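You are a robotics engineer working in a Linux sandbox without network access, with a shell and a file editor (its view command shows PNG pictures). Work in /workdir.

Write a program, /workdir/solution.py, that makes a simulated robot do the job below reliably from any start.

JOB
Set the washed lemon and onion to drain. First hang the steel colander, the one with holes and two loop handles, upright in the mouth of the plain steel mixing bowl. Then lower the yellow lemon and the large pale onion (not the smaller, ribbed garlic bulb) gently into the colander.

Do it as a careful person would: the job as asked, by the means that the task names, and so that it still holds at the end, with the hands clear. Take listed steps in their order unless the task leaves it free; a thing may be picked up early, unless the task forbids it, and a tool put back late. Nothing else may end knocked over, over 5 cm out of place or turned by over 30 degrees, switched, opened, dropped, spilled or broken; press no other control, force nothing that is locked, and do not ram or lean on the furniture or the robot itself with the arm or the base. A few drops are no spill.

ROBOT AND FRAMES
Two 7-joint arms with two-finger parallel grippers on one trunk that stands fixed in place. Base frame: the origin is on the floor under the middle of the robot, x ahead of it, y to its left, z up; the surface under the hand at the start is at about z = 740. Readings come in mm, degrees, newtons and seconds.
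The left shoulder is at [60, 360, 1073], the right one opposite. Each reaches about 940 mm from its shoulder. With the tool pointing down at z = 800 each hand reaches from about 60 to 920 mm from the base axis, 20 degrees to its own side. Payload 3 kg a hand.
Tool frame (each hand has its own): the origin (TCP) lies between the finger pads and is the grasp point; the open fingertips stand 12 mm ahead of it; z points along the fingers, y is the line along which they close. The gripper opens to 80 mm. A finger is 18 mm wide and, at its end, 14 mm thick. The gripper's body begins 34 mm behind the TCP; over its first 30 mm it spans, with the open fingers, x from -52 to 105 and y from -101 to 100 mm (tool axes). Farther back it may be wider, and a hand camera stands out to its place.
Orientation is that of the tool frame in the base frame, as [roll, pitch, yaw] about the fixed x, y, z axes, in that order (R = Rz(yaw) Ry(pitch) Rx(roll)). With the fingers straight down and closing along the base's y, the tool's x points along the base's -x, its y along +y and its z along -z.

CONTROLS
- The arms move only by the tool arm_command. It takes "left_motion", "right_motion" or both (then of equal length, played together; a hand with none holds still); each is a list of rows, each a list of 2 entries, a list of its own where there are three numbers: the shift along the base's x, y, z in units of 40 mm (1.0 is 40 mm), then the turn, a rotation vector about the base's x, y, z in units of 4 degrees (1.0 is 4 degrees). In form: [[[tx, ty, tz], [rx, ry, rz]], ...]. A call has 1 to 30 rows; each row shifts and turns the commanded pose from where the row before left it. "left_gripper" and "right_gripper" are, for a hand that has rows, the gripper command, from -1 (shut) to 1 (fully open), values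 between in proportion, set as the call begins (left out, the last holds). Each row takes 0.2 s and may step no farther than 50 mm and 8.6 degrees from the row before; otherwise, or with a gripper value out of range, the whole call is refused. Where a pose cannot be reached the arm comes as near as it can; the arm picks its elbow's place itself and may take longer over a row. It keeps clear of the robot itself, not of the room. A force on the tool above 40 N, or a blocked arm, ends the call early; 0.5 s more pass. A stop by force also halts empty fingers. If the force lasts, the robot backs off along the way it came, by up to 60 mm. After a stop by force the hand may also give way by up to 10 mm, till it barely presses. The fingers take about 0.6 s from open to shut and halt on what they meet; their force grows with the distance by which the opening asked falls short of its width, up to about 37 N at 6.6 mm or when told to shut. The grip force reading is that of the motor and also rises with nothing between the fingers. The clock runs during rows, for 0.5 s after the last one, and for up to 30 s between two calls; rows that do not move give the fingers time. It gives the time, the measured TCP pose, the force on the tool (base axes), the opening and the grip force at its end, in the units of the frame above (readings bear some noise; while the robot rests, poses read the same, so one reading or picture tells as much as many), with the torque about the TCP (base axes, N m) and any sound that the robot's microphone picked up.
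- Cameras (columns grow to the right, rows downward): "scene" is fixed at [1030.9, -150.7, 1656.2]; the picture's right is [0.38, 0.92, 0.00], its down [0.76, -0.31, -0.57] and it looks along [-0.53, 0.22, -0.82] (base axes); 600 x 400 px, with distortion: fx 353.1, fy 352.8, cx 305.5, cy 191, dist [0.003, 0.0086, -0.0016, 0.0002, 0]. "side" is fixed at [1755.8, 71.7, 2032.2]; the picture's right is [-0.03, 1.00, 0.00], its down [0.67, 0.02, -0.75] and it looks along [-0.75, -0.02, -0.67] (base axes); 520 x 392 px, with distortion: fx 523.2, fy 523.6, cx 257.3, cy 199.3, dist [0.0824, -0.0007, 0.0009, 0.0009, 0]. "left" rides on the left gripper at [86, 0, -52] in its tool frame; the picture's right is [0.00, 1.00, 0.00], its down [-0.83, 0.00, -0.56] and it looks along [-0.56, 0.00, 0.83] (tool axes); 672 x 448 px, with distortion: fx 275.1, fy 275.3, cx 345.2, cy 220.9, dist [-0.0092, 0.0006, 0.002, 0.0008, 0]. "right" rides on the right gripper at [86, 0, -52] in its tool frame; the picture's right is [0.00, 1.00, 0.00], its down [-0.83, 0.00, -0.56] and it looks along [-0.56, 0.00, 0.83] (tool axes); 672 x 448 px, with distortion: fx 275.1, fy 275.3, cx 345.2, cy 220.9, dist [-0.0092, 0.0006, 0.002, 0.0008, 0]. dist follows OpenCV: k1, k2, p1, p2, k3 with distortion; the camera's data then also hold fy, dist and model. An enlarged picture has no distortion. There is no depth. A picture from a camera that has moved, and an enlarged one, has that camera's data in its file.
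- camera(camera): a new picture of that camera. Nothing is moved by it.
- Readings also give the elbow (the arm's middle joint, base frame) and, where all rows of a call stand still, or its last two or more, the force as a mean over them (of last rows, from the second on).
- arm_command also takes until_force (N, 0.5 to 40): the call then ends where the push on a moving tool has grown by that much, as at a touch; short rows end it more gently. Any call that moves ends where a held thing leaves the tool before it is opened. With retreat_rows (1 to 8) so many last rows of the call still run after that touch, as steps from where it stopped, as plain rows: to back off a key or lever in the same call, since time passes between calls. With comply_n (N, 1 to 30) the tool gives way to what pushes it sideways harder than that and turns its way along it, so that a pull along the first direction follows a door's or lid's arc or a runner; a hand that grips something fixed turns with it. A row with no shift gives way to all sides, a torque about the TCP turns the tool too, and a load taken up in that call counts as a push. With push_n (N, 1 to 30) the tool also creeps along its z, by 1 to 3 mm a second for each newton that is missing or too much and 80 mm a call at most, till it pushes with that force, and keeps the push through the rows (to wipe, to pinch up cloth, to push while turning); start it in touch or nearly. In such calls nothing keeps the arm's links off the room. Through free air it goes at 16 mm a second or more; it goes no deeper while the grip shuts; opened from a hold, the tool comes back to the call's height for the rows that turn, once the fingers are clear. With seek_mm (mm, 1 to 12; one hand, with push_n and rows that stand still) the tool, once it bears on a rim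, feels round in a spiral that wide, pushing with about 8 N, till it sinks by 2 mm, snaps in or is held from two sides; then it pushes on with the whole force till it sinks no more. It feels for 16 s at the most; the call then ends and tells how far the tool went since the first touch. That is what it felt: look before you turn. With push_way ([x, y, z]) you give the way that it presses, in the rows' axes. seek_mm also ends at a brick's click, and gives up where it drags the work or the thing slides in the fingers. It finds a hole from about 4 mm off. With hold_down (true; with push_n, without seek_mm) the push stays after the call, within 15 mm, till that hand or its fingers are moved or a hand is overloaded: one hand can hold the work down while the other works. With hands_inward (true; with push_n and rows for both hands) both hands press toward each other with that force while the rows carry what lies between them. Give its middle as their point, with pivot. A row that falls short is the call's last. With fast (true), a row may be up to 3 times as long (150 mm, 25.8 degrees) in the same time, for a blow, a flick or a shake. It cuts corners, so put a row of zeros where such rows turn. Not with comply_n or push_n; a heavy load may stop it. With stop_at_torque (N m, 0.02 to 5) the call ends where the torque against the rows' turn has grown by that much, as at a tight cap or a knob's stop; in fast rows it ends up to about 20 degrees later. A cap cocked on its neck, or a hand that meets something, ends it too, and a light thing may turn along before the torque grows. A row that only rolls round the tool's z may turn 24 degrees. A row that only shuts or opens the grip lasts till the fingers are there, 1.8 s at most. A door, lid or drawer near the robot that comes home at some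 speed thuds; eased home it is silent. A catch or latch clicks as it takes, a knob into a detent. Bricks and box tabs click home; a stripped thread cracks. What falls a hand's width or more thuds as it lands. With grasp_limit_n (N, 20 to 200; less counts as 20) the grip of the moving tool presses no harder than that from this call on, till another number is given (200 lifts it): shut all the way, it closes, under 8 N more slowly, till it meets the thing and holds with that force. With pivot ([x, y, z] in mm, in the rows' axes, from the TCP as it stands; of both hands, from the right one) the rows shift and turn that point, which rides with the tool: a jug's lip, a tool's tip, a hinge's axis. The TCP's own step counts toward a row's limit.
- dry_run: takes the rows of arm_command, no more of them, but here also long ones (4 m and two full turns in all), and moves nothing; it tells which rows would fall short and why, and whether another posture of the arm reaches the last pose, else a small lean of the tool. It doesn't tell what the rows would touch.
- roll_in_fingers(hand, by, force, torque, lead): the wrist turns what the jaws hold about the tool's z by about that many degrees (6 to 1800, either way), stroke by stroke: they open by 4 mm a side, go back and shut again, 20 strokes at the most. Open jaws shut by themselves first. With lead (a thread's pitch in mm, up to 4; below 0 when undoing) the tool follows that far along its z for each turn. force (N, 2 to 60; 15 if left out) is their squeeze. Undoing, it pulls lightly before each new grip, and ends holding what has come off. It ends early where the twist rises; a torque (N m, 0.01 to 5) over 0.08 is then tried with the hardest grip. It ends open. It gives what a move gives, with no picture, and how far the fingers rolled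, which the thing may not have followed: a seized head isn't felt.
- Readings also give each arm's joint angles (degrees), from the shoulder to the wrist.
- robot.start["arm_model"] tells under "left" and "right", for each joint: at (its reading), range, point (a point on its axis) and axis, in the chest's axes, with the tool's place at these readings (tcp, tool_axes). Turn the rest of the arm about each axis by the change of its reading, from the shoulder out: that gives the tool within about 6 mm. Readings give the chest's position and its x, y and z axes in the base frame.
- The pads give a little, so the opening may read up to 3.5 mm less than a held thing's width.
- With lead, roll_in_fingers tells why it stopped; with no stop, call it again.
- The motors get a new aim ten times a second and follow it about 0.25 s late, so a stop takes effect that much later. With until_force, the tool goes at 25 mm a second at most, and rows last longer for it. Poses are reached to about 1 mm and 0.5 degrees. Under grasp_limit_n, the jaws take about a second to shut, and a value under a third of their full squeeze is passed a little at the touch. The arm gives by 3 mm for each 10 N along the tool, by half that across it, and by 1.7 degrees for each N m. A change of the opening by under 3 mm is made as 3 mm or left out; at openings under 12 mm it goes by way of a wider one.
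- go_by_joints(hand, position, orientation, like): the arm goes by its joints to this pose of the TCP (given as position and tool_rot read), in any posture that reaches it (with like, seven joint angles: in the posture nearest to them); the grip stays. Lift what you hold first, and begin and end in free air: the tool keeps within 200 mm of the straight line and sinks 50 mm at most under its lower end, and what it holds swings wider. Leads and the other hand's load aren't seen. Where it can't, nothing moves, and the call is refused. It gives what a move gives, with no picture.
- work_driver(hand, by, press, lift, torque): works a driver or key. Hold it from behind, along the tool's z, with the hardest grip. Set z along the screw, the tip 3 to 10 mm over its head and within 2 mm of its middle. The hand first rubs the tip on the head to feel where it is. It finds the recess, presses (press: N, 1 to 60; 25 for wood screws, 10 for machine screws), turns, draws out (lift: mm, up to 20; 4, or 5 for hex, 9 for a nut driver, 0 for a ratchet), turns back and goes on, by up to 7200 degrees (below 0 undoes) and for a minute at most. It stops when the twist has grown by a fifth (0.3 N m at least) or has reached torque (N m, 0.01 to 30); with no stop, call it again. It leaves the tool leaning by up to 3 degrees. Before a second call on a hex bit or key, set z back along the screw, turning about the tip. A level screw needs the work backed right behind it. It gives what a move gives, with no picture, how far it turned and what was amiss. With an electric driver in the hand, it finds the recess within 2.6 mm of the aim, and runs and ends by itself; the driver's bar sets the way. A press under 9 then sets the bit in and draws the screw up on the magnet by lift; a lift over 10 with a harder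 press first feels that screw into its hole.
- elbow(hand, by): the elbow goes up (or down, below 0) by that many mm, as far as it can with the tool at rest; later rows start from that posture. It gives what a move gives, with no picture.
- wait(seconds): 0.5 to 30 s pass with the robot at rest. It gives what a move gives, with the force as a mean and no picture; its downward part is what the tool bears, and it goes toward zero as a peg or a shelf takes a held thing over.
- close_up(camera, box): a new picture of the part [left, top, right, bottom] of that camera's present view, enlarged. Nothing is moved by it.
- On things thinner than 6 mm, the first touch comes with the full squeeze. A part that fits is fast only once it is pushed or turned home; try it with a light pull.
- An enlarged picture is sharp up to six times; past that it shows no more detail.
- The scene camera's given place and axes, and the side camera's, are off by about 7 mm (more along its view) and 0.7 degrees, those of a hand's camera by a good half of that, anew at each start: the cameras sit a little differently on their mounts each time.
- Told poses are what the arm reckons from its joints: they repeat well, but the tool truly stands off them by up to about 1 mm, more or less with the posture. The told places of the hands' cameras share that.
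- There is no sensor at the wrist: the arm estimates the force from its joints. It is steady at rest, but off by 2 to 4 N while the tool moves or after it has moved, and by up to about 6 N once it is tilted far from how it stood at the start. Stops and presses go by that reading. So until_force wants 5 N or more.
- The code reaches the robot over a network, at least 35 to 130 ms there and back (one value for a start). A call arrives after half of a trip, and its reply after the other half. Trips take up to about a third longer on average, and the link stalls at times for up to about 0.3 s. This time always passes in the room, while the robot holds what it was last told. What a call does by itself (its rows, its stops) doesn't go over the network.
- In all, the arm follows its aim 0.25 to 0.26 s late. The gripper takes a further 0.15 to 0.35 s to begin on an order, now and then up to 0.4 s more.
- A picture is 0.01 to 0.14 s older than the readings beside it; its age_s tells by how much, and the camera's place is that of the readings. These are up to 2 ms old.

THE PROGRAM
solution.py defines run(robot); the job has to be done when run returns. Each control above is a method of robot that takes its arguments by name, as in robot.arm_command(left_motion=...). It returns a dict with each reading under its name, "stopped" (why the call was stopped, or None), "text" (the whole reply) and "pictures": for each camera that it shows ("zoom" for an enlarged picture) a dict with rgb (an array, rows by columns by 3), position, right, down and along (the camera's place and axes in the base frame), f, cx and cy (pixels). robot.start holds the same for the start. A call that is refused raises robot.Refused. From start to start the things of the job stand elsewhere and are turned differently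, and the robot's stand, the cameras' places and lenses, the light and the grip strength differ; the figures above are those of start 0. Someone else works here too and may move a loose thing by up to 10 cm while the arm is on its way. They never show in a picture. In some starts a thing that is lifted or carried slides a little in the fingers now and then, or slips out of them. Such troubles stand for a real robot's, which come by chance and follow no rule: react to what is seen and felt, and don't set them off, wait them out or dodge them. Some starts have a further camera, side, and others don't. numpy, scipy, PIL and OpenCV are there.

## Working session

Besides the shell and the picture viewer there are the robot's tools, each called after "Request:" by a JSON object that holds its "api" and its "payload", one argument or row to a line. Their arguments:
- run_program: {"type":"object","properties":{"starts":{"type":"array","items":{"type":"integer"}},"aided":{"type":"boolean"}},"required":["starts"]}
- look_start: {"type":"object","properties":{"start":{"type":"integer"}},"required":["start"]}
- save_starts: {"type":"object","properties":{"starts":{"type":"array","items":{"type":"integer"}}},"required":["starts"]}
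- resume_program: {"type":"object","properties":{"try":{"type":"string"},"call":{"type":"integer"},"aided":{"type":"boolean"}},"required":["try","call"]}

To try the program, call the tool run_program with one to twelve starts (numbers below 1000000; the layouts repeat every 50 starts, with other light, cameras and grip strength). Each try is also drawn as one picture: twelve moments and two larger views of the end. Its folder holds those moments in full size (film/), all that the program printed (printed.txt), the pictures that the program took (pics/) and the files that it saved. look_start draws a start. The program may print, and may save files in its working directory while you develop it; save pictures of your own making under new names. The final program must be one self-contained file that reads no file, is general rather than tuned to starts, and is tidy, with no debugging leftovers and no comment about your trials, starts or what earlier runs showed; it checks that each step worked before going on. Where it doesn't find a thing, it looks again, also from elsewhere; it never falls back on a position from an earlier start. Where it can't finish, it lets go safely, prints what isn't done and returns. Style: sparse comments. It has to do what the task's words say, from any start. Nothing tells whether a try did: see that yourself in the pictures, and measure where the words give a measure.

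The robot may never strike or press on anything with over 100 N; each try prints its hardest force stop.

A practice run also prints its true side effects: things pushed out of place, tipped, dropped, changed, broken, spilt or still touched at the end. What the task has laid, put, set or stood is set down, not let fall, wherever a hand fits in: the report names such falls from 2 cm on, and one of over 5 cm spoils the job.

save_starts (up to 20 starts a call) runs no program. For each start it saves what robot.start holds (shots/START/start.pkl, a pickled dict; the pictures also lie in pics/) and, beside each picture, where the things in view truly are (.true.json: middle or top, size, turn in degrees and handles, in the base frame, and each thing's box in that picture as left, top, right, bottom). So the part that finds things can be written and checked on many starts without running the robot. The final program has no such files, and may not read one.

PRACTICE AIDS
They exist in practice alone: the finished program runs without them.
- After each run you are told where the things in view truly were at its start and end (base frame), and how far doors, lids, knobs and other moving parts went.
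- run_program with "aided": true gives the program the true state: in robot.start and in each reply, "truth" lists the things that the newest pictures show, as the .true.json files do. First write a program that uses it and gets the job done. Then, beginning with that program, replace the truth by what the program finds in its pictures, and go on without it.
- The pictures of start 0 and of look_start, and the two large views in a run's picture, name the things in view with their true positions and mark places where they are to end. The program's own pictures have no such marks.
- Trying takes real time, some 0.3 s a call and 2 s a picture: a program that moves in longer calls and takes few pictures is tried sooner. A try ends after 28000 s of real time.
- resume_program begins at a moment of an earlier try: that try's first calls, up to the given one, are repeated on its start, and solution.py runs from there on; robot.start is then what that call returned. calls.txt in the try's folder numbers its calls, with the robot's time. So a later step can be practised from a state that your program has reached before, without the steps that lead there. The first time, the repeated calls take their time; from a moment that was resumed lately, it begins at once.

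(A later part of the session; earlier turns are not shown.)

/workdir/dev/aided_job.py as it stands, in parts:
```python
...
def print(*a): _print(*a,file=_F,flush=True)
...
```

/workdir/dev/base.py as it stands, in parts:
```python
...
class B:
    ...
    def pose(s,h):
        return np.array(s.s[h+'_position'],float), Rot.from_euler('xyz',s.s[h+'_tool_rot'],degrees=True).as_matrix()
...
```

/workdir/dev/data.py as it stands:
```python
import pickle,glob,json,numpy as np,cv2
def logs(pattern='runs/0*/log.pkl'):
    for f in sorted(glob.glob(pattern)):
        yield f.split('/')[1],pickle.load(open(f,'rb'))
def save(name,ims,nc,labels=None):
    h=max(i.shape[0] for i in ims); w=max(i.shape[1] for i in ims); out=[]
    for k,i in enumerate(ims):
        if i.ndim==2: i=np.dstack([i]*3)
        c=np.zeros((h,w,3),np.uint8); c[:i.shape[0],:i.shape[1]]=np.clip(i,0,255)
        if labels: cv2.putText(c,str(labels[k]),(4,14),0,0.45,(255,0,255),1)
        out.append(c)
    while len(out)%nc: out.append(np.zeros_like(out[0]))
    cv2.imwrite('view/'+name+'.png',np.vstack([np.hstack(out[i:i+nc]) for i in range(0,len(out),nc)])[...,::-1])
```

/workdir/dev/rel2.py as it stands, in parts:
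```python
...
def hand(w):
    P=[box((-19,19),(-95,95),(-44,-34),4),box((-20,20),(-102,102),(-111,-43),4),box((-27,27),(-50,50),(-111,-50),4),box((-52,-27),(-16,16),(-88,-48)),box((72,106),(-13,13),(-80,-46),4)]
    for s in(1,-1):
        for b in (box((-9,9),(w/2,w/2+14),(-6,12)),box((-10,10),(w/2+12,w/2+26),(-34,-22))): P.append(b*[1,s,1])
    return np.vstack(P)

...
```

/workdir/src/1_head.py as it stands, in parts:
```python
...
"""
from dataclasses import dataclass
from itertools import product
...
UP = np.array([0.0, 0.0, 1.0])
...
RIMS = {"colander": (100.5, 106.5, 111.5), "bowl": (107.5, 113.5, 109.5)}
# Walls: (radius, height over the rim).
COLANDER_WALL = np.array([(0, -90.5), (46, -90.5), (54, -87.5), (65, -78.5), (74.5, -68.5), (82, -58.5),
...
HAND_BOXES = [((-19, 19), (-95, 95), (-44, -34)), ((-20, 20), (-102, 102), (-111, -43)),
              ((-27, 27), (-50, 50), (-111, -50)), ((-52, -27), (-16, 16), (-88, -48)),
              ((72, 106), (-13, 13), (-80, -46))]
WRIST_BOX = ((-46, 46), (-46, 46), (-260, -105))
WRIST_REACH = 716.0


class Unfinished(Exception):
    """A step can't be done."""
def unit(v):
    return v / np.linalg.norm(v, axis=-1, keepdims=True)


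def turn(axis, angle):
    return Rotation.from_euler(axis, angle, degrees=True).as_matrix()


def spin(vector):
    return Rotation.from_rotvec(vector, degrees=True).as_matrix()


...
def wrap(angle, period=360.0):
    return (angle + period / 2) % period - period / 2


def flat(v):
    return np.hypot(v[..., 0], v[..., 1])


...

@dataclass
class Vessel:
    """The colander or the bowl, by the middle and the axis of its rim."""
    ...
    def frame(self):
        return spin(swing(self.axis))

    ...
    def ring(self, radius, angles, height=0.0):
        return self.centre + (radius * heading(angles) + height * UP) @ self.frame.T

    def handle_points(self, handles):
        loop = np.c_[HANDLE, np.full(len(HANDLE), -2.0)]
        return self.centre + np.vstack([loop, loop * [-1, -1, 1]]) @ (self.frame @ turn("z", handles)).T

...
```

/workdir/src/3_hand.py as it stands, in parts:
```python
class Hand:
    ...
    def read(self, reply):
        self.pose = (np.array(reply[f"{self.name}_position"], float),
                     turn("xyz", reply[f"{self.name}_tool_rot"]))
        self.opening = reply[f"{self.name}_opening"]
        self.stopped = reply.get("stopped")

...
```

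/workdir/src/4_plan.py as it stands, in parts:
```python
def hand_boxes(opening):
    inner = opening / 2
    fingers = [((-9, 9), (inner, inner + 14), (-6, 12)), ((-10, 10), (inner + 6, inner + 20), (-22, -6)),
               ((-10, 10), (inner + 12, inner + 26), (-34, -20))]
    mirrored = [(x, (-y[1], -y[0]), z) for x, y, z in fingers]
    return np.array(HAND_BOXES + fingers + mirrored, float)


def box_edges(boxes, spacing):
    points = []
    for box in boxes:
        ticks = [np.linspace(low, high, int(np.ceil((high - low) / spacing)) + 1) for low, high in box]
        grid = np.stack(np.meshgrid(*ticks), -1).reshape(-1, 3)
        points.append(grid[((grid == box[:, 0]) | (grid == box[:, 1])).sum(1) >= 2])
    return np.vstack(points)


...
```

View /workdir/view/a.png

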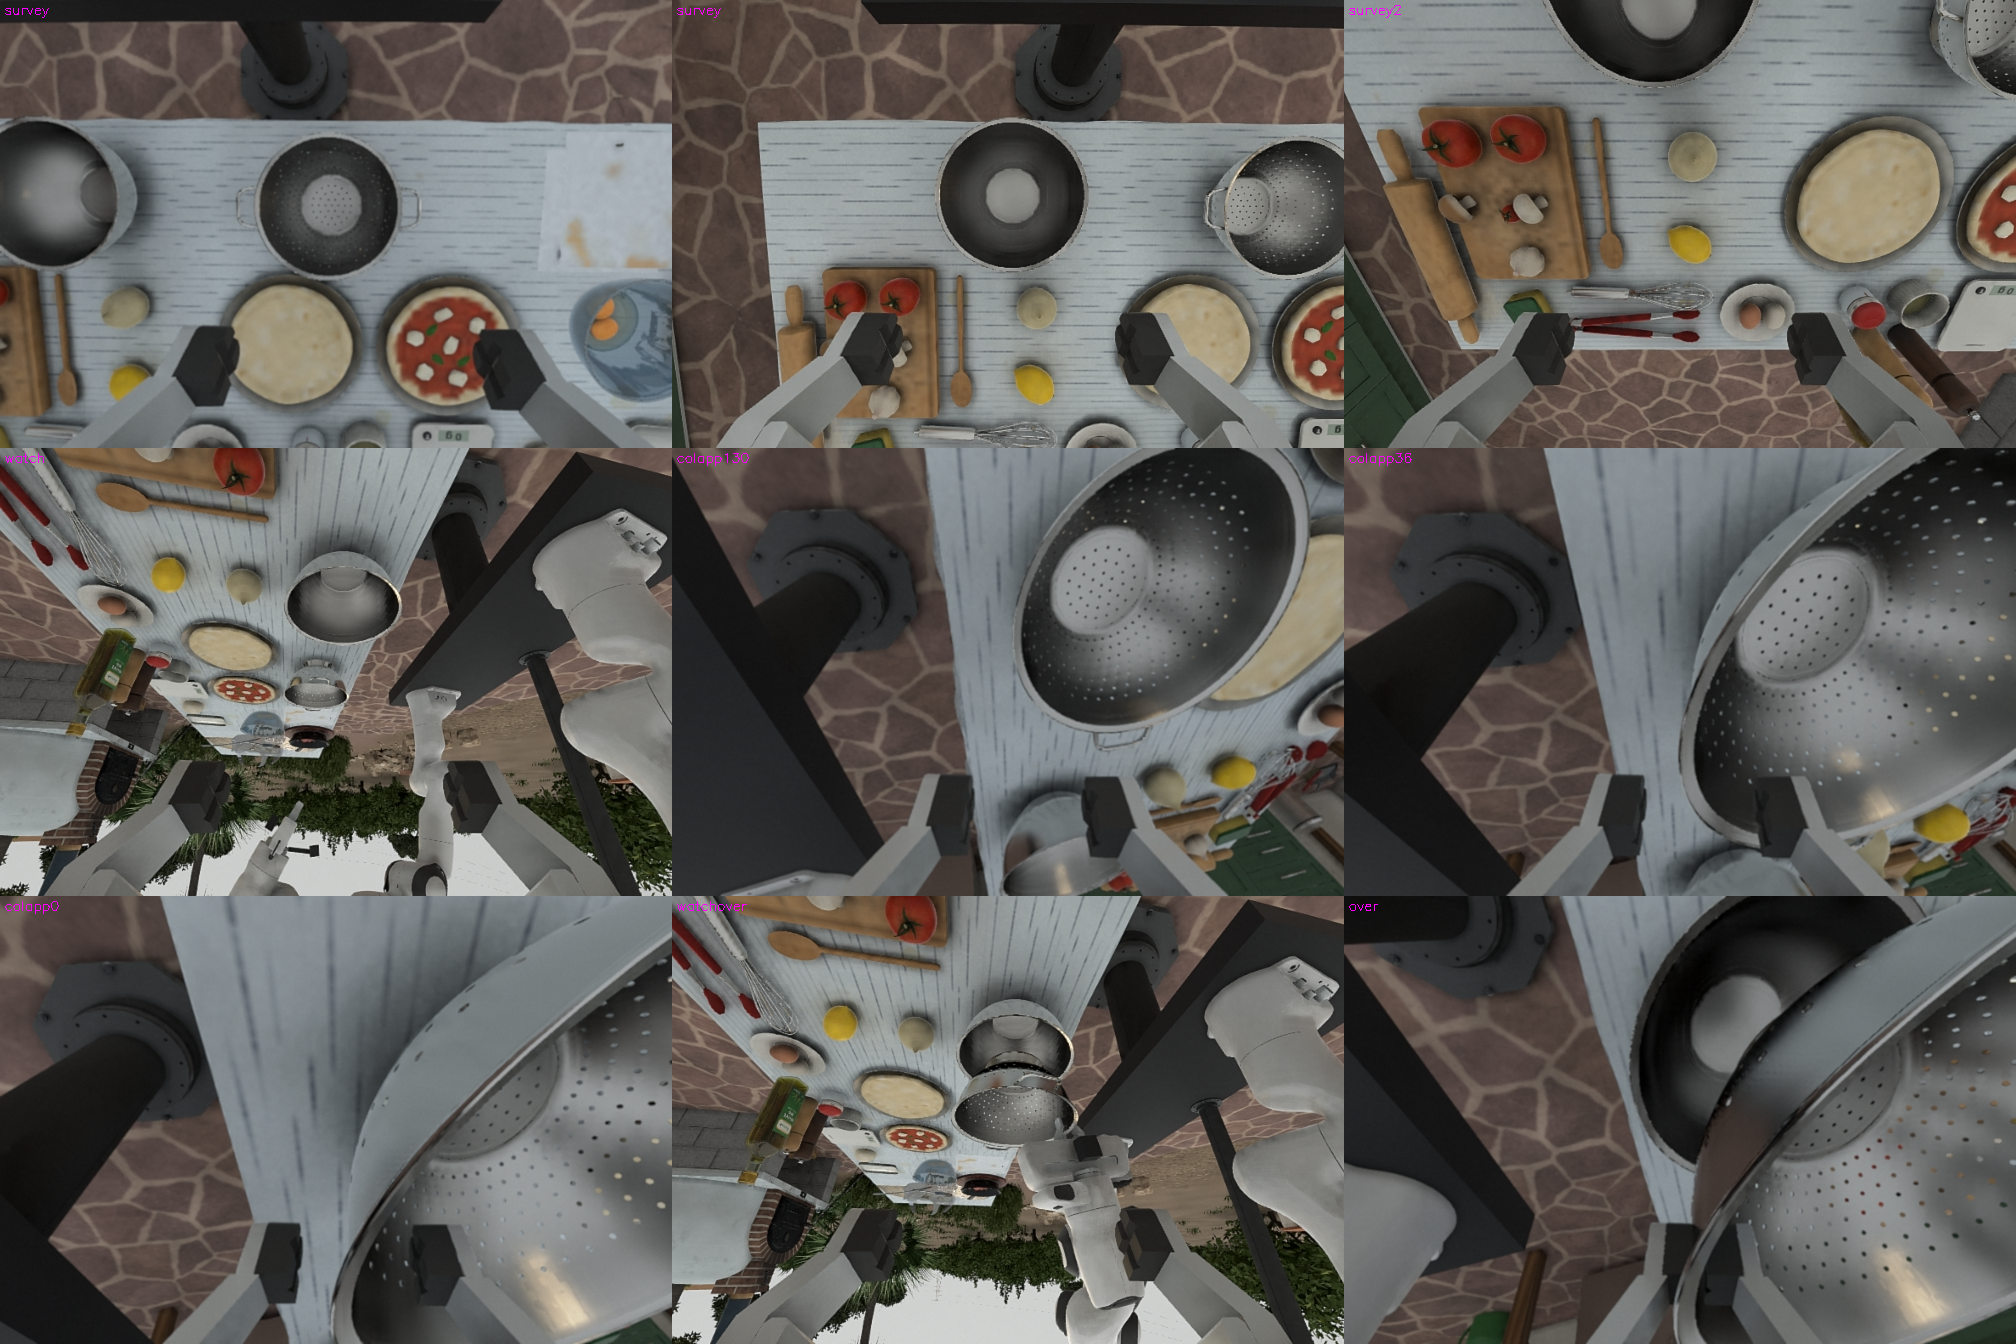

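```bash
cd /workdir && cat > /tmp/a.py <<'EOF'
import sys; sys.path.insert(0,'dev')
from data import *
ims=[];lab=[]
for name,L in logs():
    for cam in('left','right'):
        vs=[e for e in L if e['cam']==cam and e['tag'] in('start','survey','survey2')]
        g=[cv2.GaussianBlur(e['pic']['rgb'].max(2).astype(np.float32),(0,0),0.7) for e in vs]
        m=np.max(g,0)
        ims.append(np.hstack([m[270:420,140:280],m[270:420,410:550]])*1.3); lab.append(name[4:]+cam[0]+str(len(vs)))
        print(name,cam,[int(np.median(x[330:350,208:228])) for x in g],[int(np.median(x[330:350,465:485])) for x in g])
save('a',ims,6,lab)
EOF
python3 /tmp/a.py
```

```text
008_start1 left [44, 51] [43, 44]
008_start1 right [46] [41]
009_start1 left [44, 51] [43, 44]
009_start1 right [46, 55, 46] [41, 53, 41]
010_start10 left [37, 42] [36, 42]
010_start10 right [36, 38, 36] [34, 39, 34]
010_start13 left [37, 41] [37, 40]
010_start13 right [35, 36, 36] [30, 32, 31]
010_start15 left [37, 41] [30, 39]
010_start15 right [57, 60, 61] [41, 49, 40]
010_start2 left [55, 63] [48, 59]
010_start2 right [37, 36, 36] [42, 33, 40]
010_start21 left [40, 45] [42, 43]
010_start21 right [38, 40, 38] [32, 33, 33]
010_start22 left [37, 46] [37, 46]
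010_start22 right [39, 37, 40] [33, 44, 38]
010_start26 left [44, 42] [38, 38]
010_start26 right [120, 116, 87] [35, 39, 37]
010_start4 left [36, 37] [88, 106]
010_start4 right [41, 37, 34] [36, 44, 33]
010_start6 left [29, 34] [26, 37]
010_start6 right [36, 37, 31] [31, 35, 28]
010_start8 left [43, 47] [45, 49]
010_start8 right [40, 38, 39] [35, 34, 35]
```

View /workdir/view/a.png

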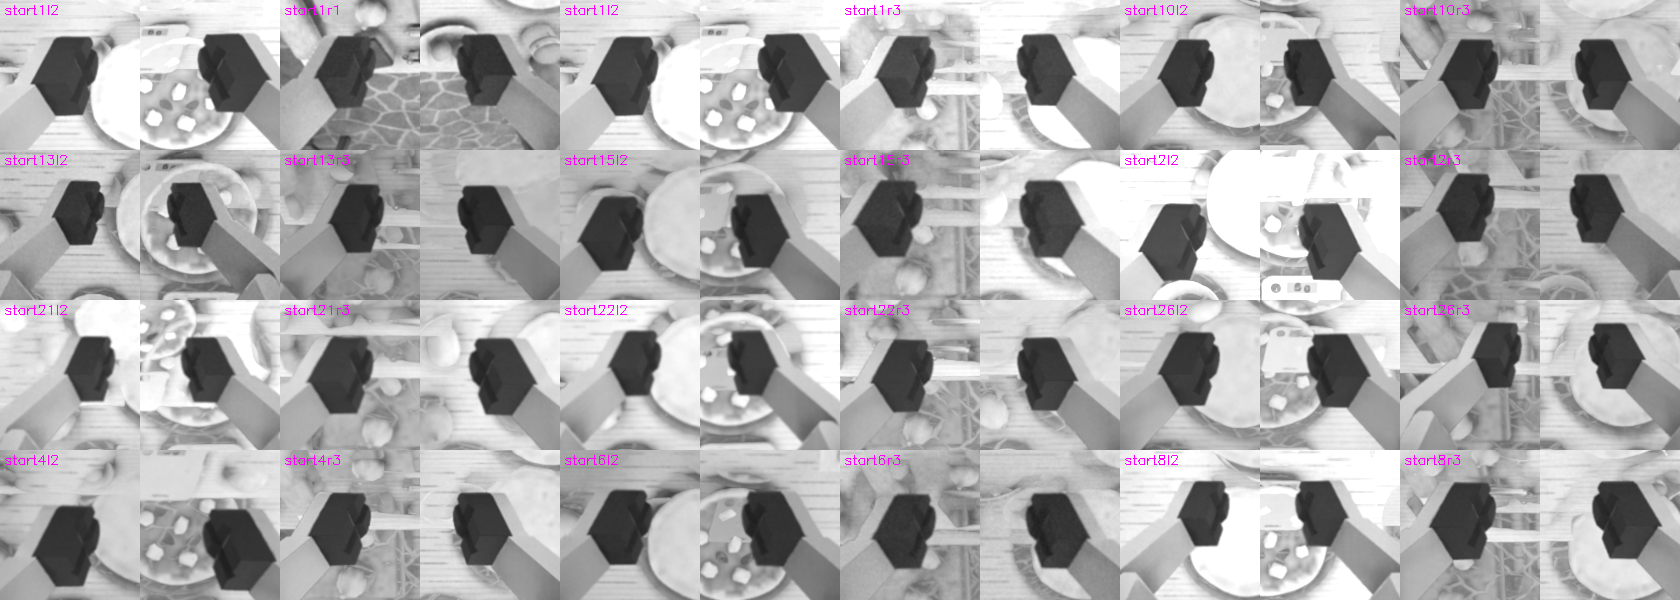

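```bash
cd /workdir && cat > src/2_view.py <<'EOF'
def sample(image, pixels):
    rows = pixels.reshape(-1, pixels.shape[-2], 2).astype(np.float32)
    values = cv2.remap(image, rows[..., 0], rows[..., 1], cv2.INTER_LINEAR, borderMode=cv2.BORDER_REPLICATE)
    return values.reshape(pixels.shape[:-1] + image.shape[2:])


def blur(image, sigma):
    return cv2.GaussianBlur(image, (0, 0), sigma)


class View:
    """A picture from a hand's camera, with the fingers masked out."""

    def __init__(self, picture, hand):
        self.hand, self.tool = hand, hand.pose[1]
        self.rgb = np.asarray(picture["rgb"], np.float32)
        self.told = np.array(picture["position"], float)
        self.axes = np.array([picture["right"], picture["down"], picture["along"]], float)
        self.focal, self.middle = picture["f"], np.array([picture["cx"], picture["cy"]])
        self.dist = picture.get("dist", [0.0] * 4)
        self.shade = blur(np.log(self.rgb.mean(2) + 25), 0.6)
        self.mask = np.zeros(self.shade.shape, np.float32)
        self.mask[2:-2, 2:-2] = 1
        for box in finger_boxes(hand.opening):
            corners = np.array(list(product(*(box + [-2, 2]))))
            pixels = self.project(hand.pose[0] + corners @ self.tool.T)
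            cv2.fillConvexPoly(self.mask, cv2.convexHull(pixels.astype(np.int32)), 0)

    @property
    def position(self):
        return self.told + self.tool @ self.hand.camera_shift

    def project(self, points):
        local = (points - self.position) @ self.axes.T
        plane = np.clip(local[..., :2] / np.maximum(local[..., 2:], 1e-3), -3, 3)
        k1, k2, p1, p2 = self.dist[:4]
        square = (plane ** 2).sum(-1, keepdims=True)
        warp = 1 + k1 * square + k2 * square ** 2 + 2 * plane @ [[p2], [p1]]
        return self.middle + self.focal * (plane * warp + square * [p2, p1])

    def ray(self, pixel):
        return unit(np.r_[(pixel - self.middle) / self.focal, 1] @ self.axes)

    def shows(self, pixels):
        return sample(self.mask, pixels) > 0.99


def find_camera_shift(views):
    """How far the camera is off its told place, in tool axes, from where it sees the open pads.

    Only the pads stay dark in all views. None if they aren't made out.
    """
    view = views[0]
    brightest = blur(np.max([each.rgb.max(2) for each in views], 0), 0.7)
    rays = []
    for side in (1, -1):
        pad = PAD_MIDDLE * [1, side, 1]
        axes = view.axes @ view.tool
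        local = axes @ (pad - CAMERA_MOUNT)
        left, top = (view.middle + view.focal * local[:2] / local[2]).astype(int) - 80
        patch = brightest[top:top + 160, left:left + 160]
        dark = (patch < 1.65 * cv2.boxFilter(patch, -1, (25, 41)).min()).astype(np.uint8)
        dark = cv2.morphologyEx(dark, cv2.MORPH_OPEN, np.ones((7, 7), np.uint8))
        _, _, stats, middles = cv2.connectedComponentsWithStats(dark)
        pads = [middle for (_, _, width, height, area), middle in zip(stats[1:], middles[1:])
                if 58 < height < 92 and 0.62 < width / height < 0.95 and 0.44 < area / height ** 2 < 0.66]
        if len(pads) != 1:
            return None
        rays.append((pad, unit(np.r_[(pads[0] + (left, top) - view.middle) / view.focal, 1] @ axes)))
    return crossing(rays) - CAMERA_MOUNT


def crossing(lines):
    """The point nearest to lines given as (point, direction)."""
    across = [np.eye(3) - np.outer(direction, direction) for _, direction in lines]
    return np.linalg.solve(sum(across), sum(a @ point for a, (point, _) in zip(across, lines)))
EOF
python3 - <<'EOF'
import re
s=open('/workdir/src/4_plan.py').read()
a=s.index('def hand_boxes'); b=s.index('def box_edges')
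s=s[b:]
open('/workdir/src/4_plan.py','w').write(s)
h=open('/workdir/src/1_head.py').read()
h=h.replace('WRIST_REACH = 716.0\n','WRIST_REACH = 716.0\nCAMERA_MOUNT = np.array([86.0, 0.0, -52.0])\nPAD_MIDDLE = np.array([0.0, 44.0, 3.0])\n')
h=h.replace('@dataclass\nclass Vessel','''def finger_boxes(opening):
    inner = opening / 2
    finger = [((-9, 9), (inner, inner + 14), (-6, 12)), ((-10, 10), (inner + 6, inner + 20), (-22, -6)),
              ((-10, 10), (inner + 12, inner + 26), (-34, -20))]
    return np.array(finger + [(x, (-y[1], -y[0]), z) for x, y, z in finger], float)


def hand_boxes(opening):
    return np.vstack([HAND_BOXES, finger_boxes(opening)])


@dataclass
class Vessel''')
open('/workdir/src/1_head.py','w').write(h)
EOF
cat >> dev/data.py <<'EOF'
import types,os
def lib(*parts):
    m=types.ModuleType('lib'); import sys; sys.modules['lib']=m
    for f in sorted(glob.glob('src/*.py')):
        exec(compile(open(f).read(),f,'exec'),m.__dict__)
    return m
class FakeHand:
    def __init__(s,name): s.name=name; s.camera_shift=np.zeros(3)
def mkview(m,e,h):
    h.pose=(np.array(e['read'][h.name+'_position'],float),m.turn('xyz',e['read'][h.name+'_tool_rot'])); h.opening=e['read'][h.name+'_opening']
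    v=m.View(e['pic'],h); v.tag=e['tag']; v.cam=e['cam']; v.T={t['name']:t for t in (e['truth'] or [])}; v.pose=h.pose; v.opening=h.opening; v.read=e['read']; return v
def views(m,L,tags=None):
    H={n:FakeHand(n) for n in('left','right')}
    for n,h in H.items():
        vs=[mkview(m,e,h) for e in L if e['cam']==n and e['tag'] in('start','survey','survey2') and e['read'][n+'_opening']>79][:4]
        s=m.find_camera_shift(vs)
        h.ok=s is not None
        if h.ok: h.camera_shift=s
    return H,[mkview(m,e,H[e['cam']]) for e in L if e['cam'] in H and (tags is None or tags(e['tag']))]
np.set_printoptions(precision=1,suppress=True,linewidth=200)
EOF
cat > /tmp/a.py <<'EOF'
import sys; sys.path.insert(0,'dev')
from data import *
m=lib()
S=[]
for name,L in logs('runs/0[01][09]*/log.pkl'):
    H,V=views(m,L,lambda t:t in('survey','colapp130','colapp36','watch'))
    print(name,[(h.ok,h.camera_shift) for h in H.values()]); S+=[h.camera_shift for h in H.values()]
print(np.mean(S,0),np.std(S,0))
S=[]
for k in range(30):
    o=pickle.load(open(f'shots/{k}/start.pkl','rb'))
    for n in('left','right'):
        v=mkview(m,dict(pic=o['pictures'][n],read=o,tag='',cam=n,truth=None),FakeHand(n))
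        s=m.find_camera_shift([v])
        if s is not None: S.append(s)
print(len(S),np.mean(S,0),np.std(S,0), (v.told-v.pose[0])@v.tool)
EOF
python3 /tmp/a.py
```

```text
009_start1 [(True, array([-9.3, -2.5,  7.3])), (True, array([-2.6,  1.6,  2. ]))]
010_start10 [(True, array([ 3.6,  4.6, -1.5])), (True, array([0.3, 1.6, 1.1]))]
010_start13 [(True, array([ 4.5,  1.9, -5.3])), (True, array([ 0.5, -0.1, -0.7]))]
010_start15 [(True, array([-1.9,  4.5,  5.6])), (True, array([-9.6,  3.2,  5.6]))]
010_start2 [(True, array([-1.6,  2.8,  8.5])), (True, array([-3.3,  3.1, -2.6]))]
010_start21 [(True, array([ 4.4, -2.8, -3.3])), (True, array([-7.3, -0.1,  6.5]))]
010_start22 [(True, array([ 2.6,  2.5, -4.4])), (True, array([-2.7,  2. ,  3.4]))]
010_start26 [(True, array([-5.6, -1.1,  3.2])), (True, array([-0.2, -5.7, -5.8]))]
010_start4 [(True, array([-4.7, -3.5, 11.9])), (True, array([-0.9,  3. ,  3.8]))]
010_start6 [(True, array([-4.3,  1.3,  5.5])), (True, array([-3.7, -0.3,  6. ]))]
010_start8 [(True, array([ 2.8, -0.7, -4.3])), (True, array([-9.2, -1.2,  5.9]))]
[-2.2  0.6  2.2] [4.2 2.6 4.9]
59 [-2.2  0.1  2. ] [3.9 2.5 4.1] [ 86.8   0.4 -51. ]
```

```bash
cd /workdir && cat > /tmp/a.py <<'EOF'
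import sys; sys.path.insert(0,'dev')
from data import *
m=lib()
S=[]
for k in range(30):
    o=pickle.load(open(f'shots/{k}/start.pkl','rb'))
    for n in('left','right'):
        v=mkview(m,dict(pic=o['pictures'][n],read=o,tag='',cam=n,truth=None),FakeHand(n))
        S.append(np.r_[(v.told-v.pose[0])@v.tool,100*(v.axes@v.tool)[2]])
print(np.mean(S,0),np.std(S,0))
ims=[];lab=[]
m.PAD_MIDDLE[:]=(0,45.3,2.7)
for name,L in list(logs('runs/0[01][09]*/log.pkl'))[:4]:
    H,V=views(m,L,lambda t:t in('survey','colapp130','colapp36','watch'))
    print([((v.told-v.pose[0])@v.tool) for v in V])
    for v in V:
        kind='colander' if v.cam=='left' else 'bowl'
        t=v.T['colander' if kind=='colander' else 'steel mixing bowl']
        ve=m.Vessel(kind,np.array(t['centre'])+[0,0,55.3 if kind=='colander' else 54.5],m.UP)
        P=np.array([ve.ring(r,np.arange(0,360,0.5)) for r in np.arange(85,135,0.33)])
        px=v.project(P); im=m.sample(v.rgb,px)*(0.5+0.5*v.shows(px))[...,None]
        for r in m.RIMS[kind][:2]: im[int((r-85)/0.33),::8]=(255,0,0)
        ims.append(im*1.2); lab.append(name+v.tag+v.cam)
save('a',ims,2,lab)
EOF
python3 /tmp/a.py
```

```text
[ 86.5  -0.1 -51.5 -56.2   0.   82.7] [0.8 0.8 0.3 0.1 0.1 0. ]
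[array([ 86.6,  -1.3, -51.6]), array([ 85.7,  -0. , -51.7]), array([ 86.4,  -0.2, -51.3]), array([ 85.1,  -0.5, -51.9]), array([ 84.8,  -0.7, -51.7])]Traceback (most recent call last):
  File "/tmp/a.py", line 18, in <module>
    t=v.T['colander' if kind=='colander' else 'steel mixing bowl']
      ~~~^^^^^^^^^^^^^^^^^^^^^^^^^^^^^^^^^^^^^^^^^^^^^^^^^^^^^^^^^
KeyError: 'steel mixing bowl'
```

View /workdir/view/a.png

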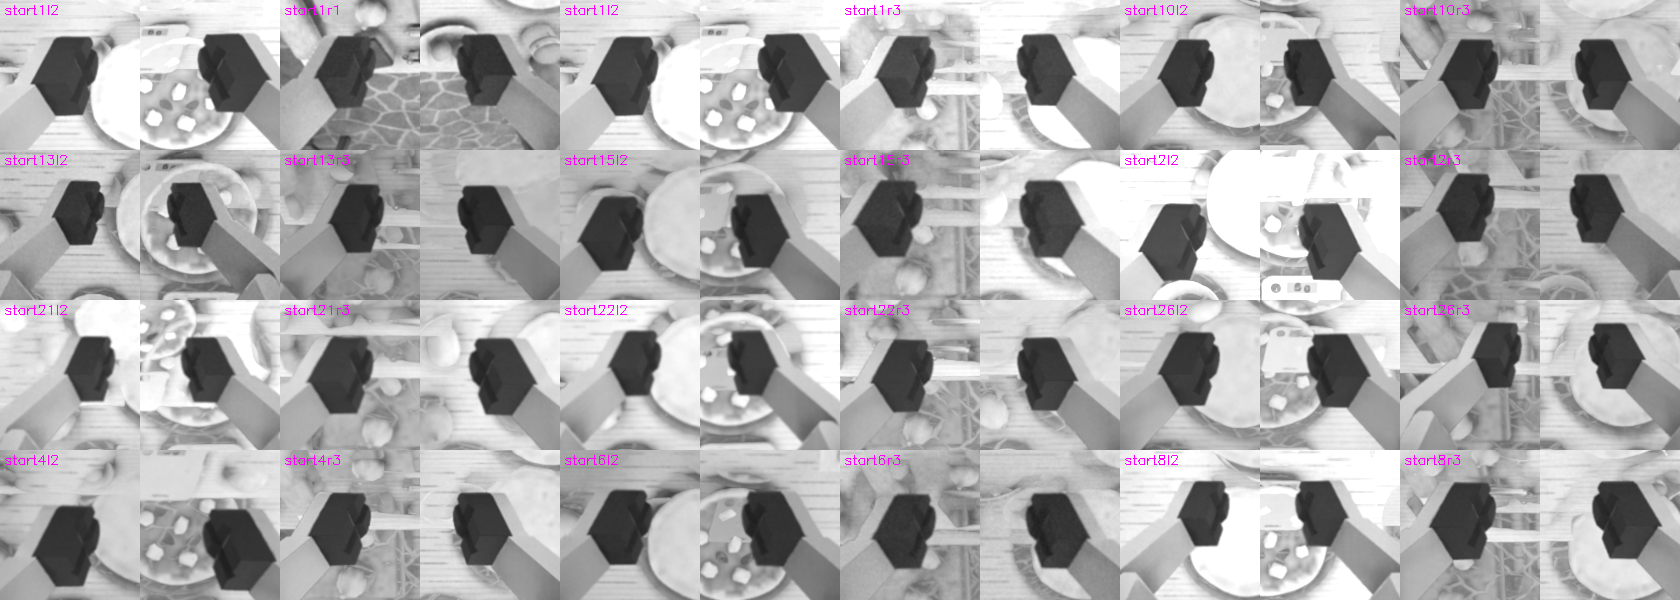

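```bash
cd /workdir && python3 - <<'EOF'
s=open('src/2_view.py').read()
s=s.replace('''        self.hand, self.tool = hand, hand.pose[1]
''','''        self.hand, self.pose = hand, hand.pose
''').replace('''        self.told = np.array(picture["position"], float)
''','').replace("hand.pose[0] + corners @ self.tool.T","self.pose[0] + corners @ self.pose[1].T").replace("return self.told + self.tool @ self.hand.camera_shift","return self.pose[0] + self.pose[1] @ self.hand.camera_mount").replace("view.axes @ view.tool","view.axes @ view.pose[1]")
s=s.replace("def find_camera_shift","def find_camera_mount").replace("How far the camera is off its told place, in tool axes,","The camera's true place in the tool frame,").replace("return crossing(rays) - CAMERA_MOUNT","return crossing(rays)")
open('src/2_view.py','w').write(s)
s=open('dev/data.py').read()
s=s.replace("s.camera_shift=np.zeros(3)","s.camera_mount=np.array([86.,0,-52])").replace("find_camera_shift","find_camera_mount").replace("h.camera_shift=s","h.camera_mount=s")
s=s.replace("def views(m,L,tags=None):","def views(m,L,tags=None):\n    T={}\n    for e in L:\n        e['seen']={t['name'] for t in e['truth'] or []}; T.update({t['name']:t for t in e['truth'] or []}); e['truth']=list(T.values())")
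s=s.replace("v.read=e['read'];","v.read=e['read']; v.seen=e.get('seen');")
s+='''
def tvessel(m,v,kind):
    t=v.T['colander' if kind=='colander' else 'steel mixing bowl']
    return m.Vessel(kind,np.array(t['centre'])+[0,0,55.3 if kind=='colander' else 54.5],m.UP.copy(),1,t['yaw'])
'''
open('dev/data.py','w').write(s)
EOF
sed -i 's/PAD_MIDDLE = np.array(\[0.0, 44.0, 3.0\])/PAD_MIDDLE = np.array([0.0, 45.3, 2.7])/' src/1_head.py
cat > /tmp/a.py <<'EOF'
import sys; sys.path.insert(0,'dev')
from data import *
m=lib()
ims=[];lab=[]
for name,L in list(logs('runs/0[01][09]*/log.pkl'))[:4]:
    H,V=views(m,L,lambda t:t in('survey','colapp130','colapp36','watch'))
    for v in V:
        kind='colander' if v.cam=='left' else 'bowl'
        ve=tvessel(m,v,kind)
        P=np.array([ve.ring(r,np.arange(0,360,0.4)) for r in np.arange(85,135,0.33)])
        px=v.project(P); im=m.sample(v.rgb,px)*(0.5+0.5*v.shows(px))[...,None]
        for r in m.RIMS[kind][:2]: im[int((r-85)/0.33),::8]=(255,0,0)
        ims.append(im*1.2); lab.append(name+v.tag+v.cam)
save('a',ims[:20],2,lab)
EOF
python3 /tmp/a.py
```

```text
(no output)
```

View /workdir/view/a.png

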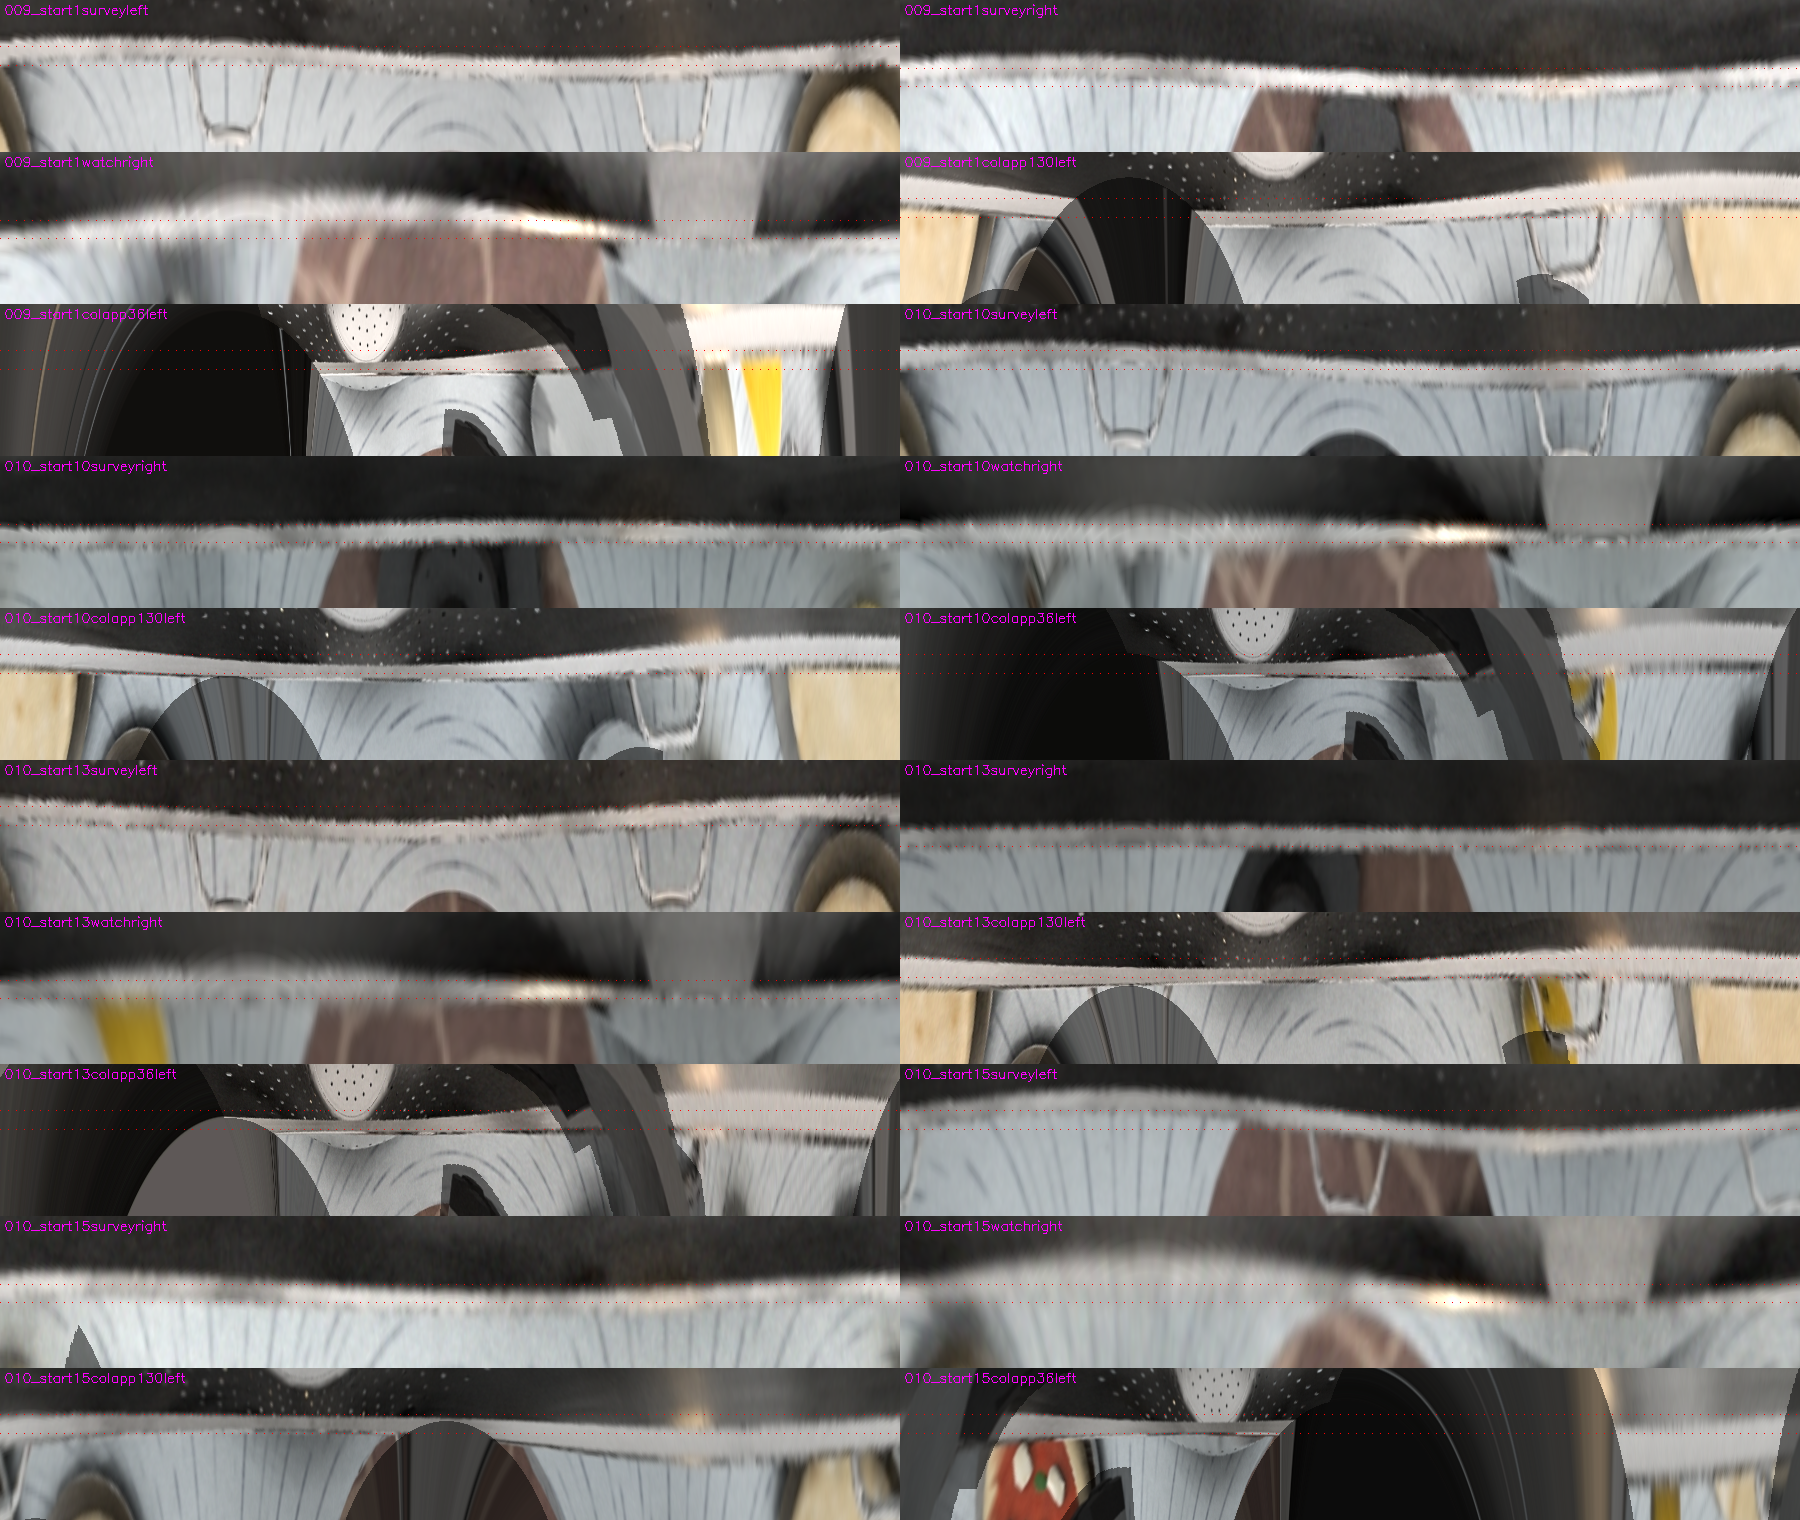

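```bash
cd /workdir && cat > src/2b_rims.py <<'EOF'
def soften(misses, scale):
    """Residuals under which a least-squares fit pays little heed to outliers."""
    return scale * np.sign(misses) * np.sqrt(np.log1p((misses / scale) ** 2))


def peaks(scores, count, spacing):
    """(row, column) of the highest local maxima."""
    tops = np.argwhere(scores == cv2.dilate(scores, np.ones((spacing, spacing), np.uint8)))
    return tops[np.argsort(-scores[tuple(tops.T)])[:count]]


def plane_grid(centre, frame, reach, pitch):
    ticks = np.arange(-reach, reach + 1, pitch)
    return centre + np.stack(np.meshgrid(ticks, ticks), -1) @ frame[:, :2].T


def rim_edges(view, vessel, reach):
    """Where the dark inside gives way to the flange near the rim: angles, pixels, normals, offsets."""
    angles = np.arange(0, 360, 3.0)
    before, pixels, after = (view.project(vessel.lip(angles + step)) for step in (-1, 0, 1))
    along = unit(after - before + 1e-9)
    normals = along[:, ::-1] * [-1, 1]
    offsets = np.arange(-reach - 1, reach + 1.1, 0.5)
    lines = pixels[:, None] + offsets[:, None] * normals[:, None]
    shade = np.median([sample(view.shade, lines + step * along[:, None]) for step in (-4, -2, 0, 2, 4)], 0)
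    slope = shade[:, 4:] - shade[:, :-4]
    best = (np.sqrt(np.maximum(slope, 0)) * np.exp(-(offsets[2:-2] / reach) ** 2 / 2)).argmax(1)
    shown = view.shows(lines).all(1)
    found = shown & (slope[np.arange(len(best)), best] > 0.1)
    offsets = offsets[2:-2][best]
    return angles[found], (pixels + offsets[:, None] * normals)[found], normals[found], offsets[found], shown.mean()


def fit_rim(views, guess, freedom):
    """Fit the rim's pose; freedom is how far its x, y, z and its two tilts may be off the guess."""
    def posed(change):
        return replace(guess, centre=guess.centre + change[:3], axis=spin([*change[3:], 0]) @ guess.axis)

    def misses(change):
        vessel = posed(change)
        parts = [((view.project(vessel.lip(angles)) - pixels) * normals).sum(1)
                 for view, (angles, pixels, normals, _, _) in zip(views, edges)]
        return np.r_[soften(np.concatenate(parts), reach / 4) / 3, change / freedom]

    change = np.zeros(5)
    for reach in (12, 8, 5, 4):
        edges = [rim_edges(view, posed(change), reach) for view in views]
        change = least_squares(misses, change, max_nfev=8).x
    vessel = posed(change)
    edges = [rim_edges(view, vessel, 5) for view in views]
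    matched = sum((abs(edge[3]) <= 1.5).sum() for edge in edges) / 120
    vessel.score = matched / max(sum(edge[4] for edge in edges), 0.3)
    return vessel


def search_rim(views, guess, reach, freedom):
    """The best rim of the guess's kind within reach of it."""
    radius = LIPS[guess.kind][0]
    grid = plane_grid(guess.centre, guess.frame, reach + 120, 2.0)
    spokes = plane_grid(np.zeros(3), np.eye(3), 120, 2.0)[..., :2]
    ring = np.exp(-((flat(spokes) - radius) / 2.5) ** 2)
    ring /= ring.sum()
    votes = shown = 0
    for view in views:
        pixels = view.project(grid)
        shade, mask = blur(sample(view.shade, pixels), 0.8), view.shows(pixels).astype(np.float32)
        slopes = np.gradient(shade)[::-1]
        weight = mask / (np.hypot(*slopes) + 0.05)
        votes = votes + sum(cv2.filter2D(slopes[i] * weight, -1, ring * spokes[..., i] / radius) for i in (0, 1))
        shown = shown + cv2.filter2D(mask, -1, ring)
    scores = (votes / (shown + 0.25))[60:-60, 60:-60]
    places = [grid[row + 60, column + 60] for row, column in peaks(scores, 3, 15)]
    fits = [fit_rim(views, replace(guess, centre=place), freedom) for place in places]
    return max(fits, key=lambda fit: fit.score)


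def find_handles(view, colander):
    """The bearing of the colander's loop handles about its axis."""
    ridges = abs(view.shade - blur(view.shade, 2.0))
    angles = np.arange(0, 180, 2.0)
    pixels = view.project(np.array([colander.handle_points(angle) for angle in angles]))
    return angles[(np.sqrt(sample(blur(ridges, 1.0), pixels)) * view.shows(pixels)).sum(1).argmax()]
EOF
python3 - <<'EOF'
h=open('/workdir/src/1_head.py').read()
h=h.replace("from dataclasses import dataclass","from dataclasses import dataclass, replace")
h=h.replace("# Walls: (radius","LIPS = {\"colander\": (101.0, -2.0), \"bowl\": (108.5, -2.0)}\n# Walls: (radius")
h=h.replace("    def handle_points(self","    def lip(self, angles):\n        radius, height = LIPS[self.kind]\n        return self.ring(radius, angles, height)\n\n    def handle_points(self")
open('/workdir/src/1_head.py','w').write(h)
EOF
mv src/2_view.py src/2a_view.py
cat > /tmp/a.py <<'EOF'
import sys,time; sys.path.insert(0,'dev')
from data import *
m=lib()
F=np.array([50,50,.3,.1,.1])
for name,L in list(logs('runs/0[01][09]*/log.pkl')):
    H,V=views(m,L,lambda t:t in('start','survey','colapp130','colapp36','colapp0','watch'))
    out=[]
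    for v in V[:8]:
        for kind in (['colander','bowl'] if v.tag in('survey',) else ['colander' if v.cam=='left' else 'bowl']):
            t=tvessel(m,v,kind); t0=time.process_time()
            g=m.Vessel(kind,np.array([600,0,t.centre[2]]) if v.tag in('start','survey') else t.centre+[60,-50,0],m.UP)
            f=m.search_rim([v],g,600 if v.tag in('start','survey') else 130,F)
            hs=m.wrap(m.find_handles(v,f)-t.handles,180) if kind=='colander' else 0
            out.append(f"{v.tag[-6:]}{v.cam[0]}{kind[0]} {(f.centre-t.centre)[:2]} {f.score:.2f} h{hs:.0f}")
    print(name[4:],' | '.join(out))
print(time.process_time()-t0)
EOF
python3 /tmp/a.py
```

```text
start1 startrb [-2.5 -3.6] 1.00 h0 | startlc [-1.9 -3.3] 1.00 h0 | surveylc [-2.3 -2.7] 1.00 h2 | surveylb [ 0.6 -3.8] 0.93 h0 | surveyrc [-3.8 -4.6] 0.85 h-84 | surveyrb [-1.5 -2.9] 1.00 h0 | watchrb [ 4.2 -1.9] 0.90 h0 | app130lc [-2.4  1.7] 0.75 h-56 | lapp36lc [-4.   7.1] 0.55 h46 | olapp0lc [-2.2  6.2] 0.33 h32
start10 startrb [0.5 0.7] 1.00 h0 | startlc [-2.7 -3.1] 1.00 h0 | surveylc [-2.1 -3.4] 1.00 h0 | surveylb [-2.3 -5.1] 0.93 h0 | surveyrc [1.1 2.9] 0.96 h0 | surveyrb [1. 1.] 1.00 h0 | watchrb [0.3 0.4] 0.95 h0 | app130lc [-2.2  0.9] 1.00 h-44 | lapp36lc [-2.5  4.5] 0.67 h58 | olapp0lc [ 182.1 -149.6] 0.42 h34
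start13 startrb [ 36.4 471.9] 0.86 h0 | startlc [-3.2  1.5] 1.00 h0 | surveylc [-3.6  1.6] 1.00 h0 | surveylb [-4.6  4.4] 0.88 h0 | surveyrc [211.2  69. ] 0.87 h-54 | surveyrb [ 0.1 -0.6] 1.00 h0 | watchrb [ 0.4 -0.9] 0.93 h0 | app130lc [-0.1  2.2] 0.99 h-50 | lapp36lc [-1.7  5.3] 0.52 h58 | olapp0lc [ 174.2 -136.2] 0.47 h18
start15 startrb [-3.7 -0.6] 1.00 h0 | startlc [-0.4 -4.7] 1.00 h-82 | surveylc [-1.  -6.4] 1.00 h0 | surveylb [ 2.2 -9.5] 0.93 h0 | surveyrc [261.9 -23.7] 0.89 h14 | surveyrb [-2.4 -1. ] 1.00 h0 | watchrb [ 2.2 -3.6] 0.69 h0 | app130lc [-0.3 -1.6] 0.63 h-48 | lapp36lc [0.1 0.4] 0.52 h-50 | olapp0lc [ 213.9 -109.4] 0.39 h-10
start2 startrb [-2.5  0.5] 1.00 h0 | startlc [-0.2 -1.2] 1.00 h0 | surveylc [-1.2 -1.1] 1.00 h0 | surveylb [-0.   0.1] 1.00 h0 | surveyrc [-1.1 -0.4] 0.81 h-66 | surveyrb [-1.8 -0.2] 1.00 h0 | watchrb [ 0.2 -1.4] 0.92 h0 | app130lc [-1.   1.2] 0.98 h-52 | lapp36lc [-1.9  5.1] 0.68 h18 | olapp0lc [186.5 -44.9] 0.31 h-54
start21 startrb [278.4 498. ] 0.67 h0 | startlc [-2.  -0.1] 1.00 h-82 | surveylc [-1.6  0. ] 1.00 h0 | surveylb [-1.5  4. ] 0.80 h0 | surveyrc [241.8 -94.8] 0.92 h8 | surveyrb [-1.2 -2.2] 1.00 h0 | watchrb [ 0.8 -3.8] 0.92 h0 | app130lc [-0.5  0.3] 1.00 h-60 | lapp36lc [-0.3  0.4] 0.97 h-84 | app130lc [-1.   0.1] 1.00 h-22
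start22 startrb [-5.  -0.5] 1.00 h0 | startlc [-1.6 -1.1] 1.00 h58 | surveylc [-2.  -1.6] 1.00 h0 | surveylb [-2.7 -1.6] 0.94 h0 | surveyrc [253.8  62.2] 0.84 h6 | surveyrb [-6.3  0.8] 1.00 h0 | watchrb [ 1.  -8.6] 0.94 h0 | app130lc [-1.8 -0.3] 0.98 h-40 | lapp36lc [-5.5  1. ] 0.29 h-46 | olapp0lc [195.4  10.5] 0.50 h76
start26 startrb [-2.7  1.2] 1.00 h0 | startlc [-1.9  0.6] 1.00 h72 | surveylc [-1.9 -0.1] 1.00 h0 | surveylb [-3.1  1.6] 0.99 h0 | surveyrc [-3.3  5.5] 1.00 h-2 | surveyrb [-2.8  3.1] 1.00 h0 | watchrb [-3.4 -3.1] 0.90 h0 | app130lc [-1.5  0.5] 0.96 h58 | lapp36lc [-6.6  2.5] 0.67 h-58 | olapp0lc [-6.5  1.9] 0.66 h-32
start4 startrb [-0.8 -1.2] 1.00 h0 | startlc [-0.3  2.6] 1.00 h70 | surveylc [-0.1  1.1] 1.00 h76 | surveylb [-3.5  3.5] 0.94 h0 | surveyrc [ 0.5 -4.4] 0.87 h-74 | surveyrb [ 0.4 -2.3] 1.00 h0 | watchrb [ 2.9 -1.5] 0.95 h0 | app130lc [-0.1  0. ] 1.00 h-76 | lapp36lc [ 171.3 -177.1] 0.51 h38 | olapp0lc [-1.9  8.1] 0.19 h70
start6 startrb [-5.  -0.8] 0.92 h0 | startlc [-1.9  0.6] 1.00 h2 | surveylc [-3. -1.] 1.00 h0 | surveylb [-4.9 -0.7] 0.94 h0 | surveyrc [-4.9  0.5] 0.87 h0 | surveyrb [171.5 410.9] 0.88 h0 | watchrb [ 1.4 -3.4] 0.89 h0 | app130lc [-0.2  1.2] 0.99 h-60 | lapp36lc [-0.8  4.7] 0.62 h46 | olapp0lc [-0.4  3.5] 0.47 h24
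start8 startrb [-1.7 -0.9] 1.00 h0 | startlc [-1.2 -0. ] 1.00 h0 | surveylc [-1.8  1. ] 1.00 h0 | surveylb [-0.5  3.7] 1.00 h0 | surveyrc [-3.5  1.5] 0.90 h-80 | surveyrb [-0.3  0.8] 1.00 h0 | watchrb [-0.3 -2.7] 0.93 h0 | app130lc [0.1 2.1] 1.00 h-56 | lapp36lc [-1.4  6. ] 0.33 h50 | olapp0lc [-1.8  4.5] 0.56 h38
0.14042448200000024
```

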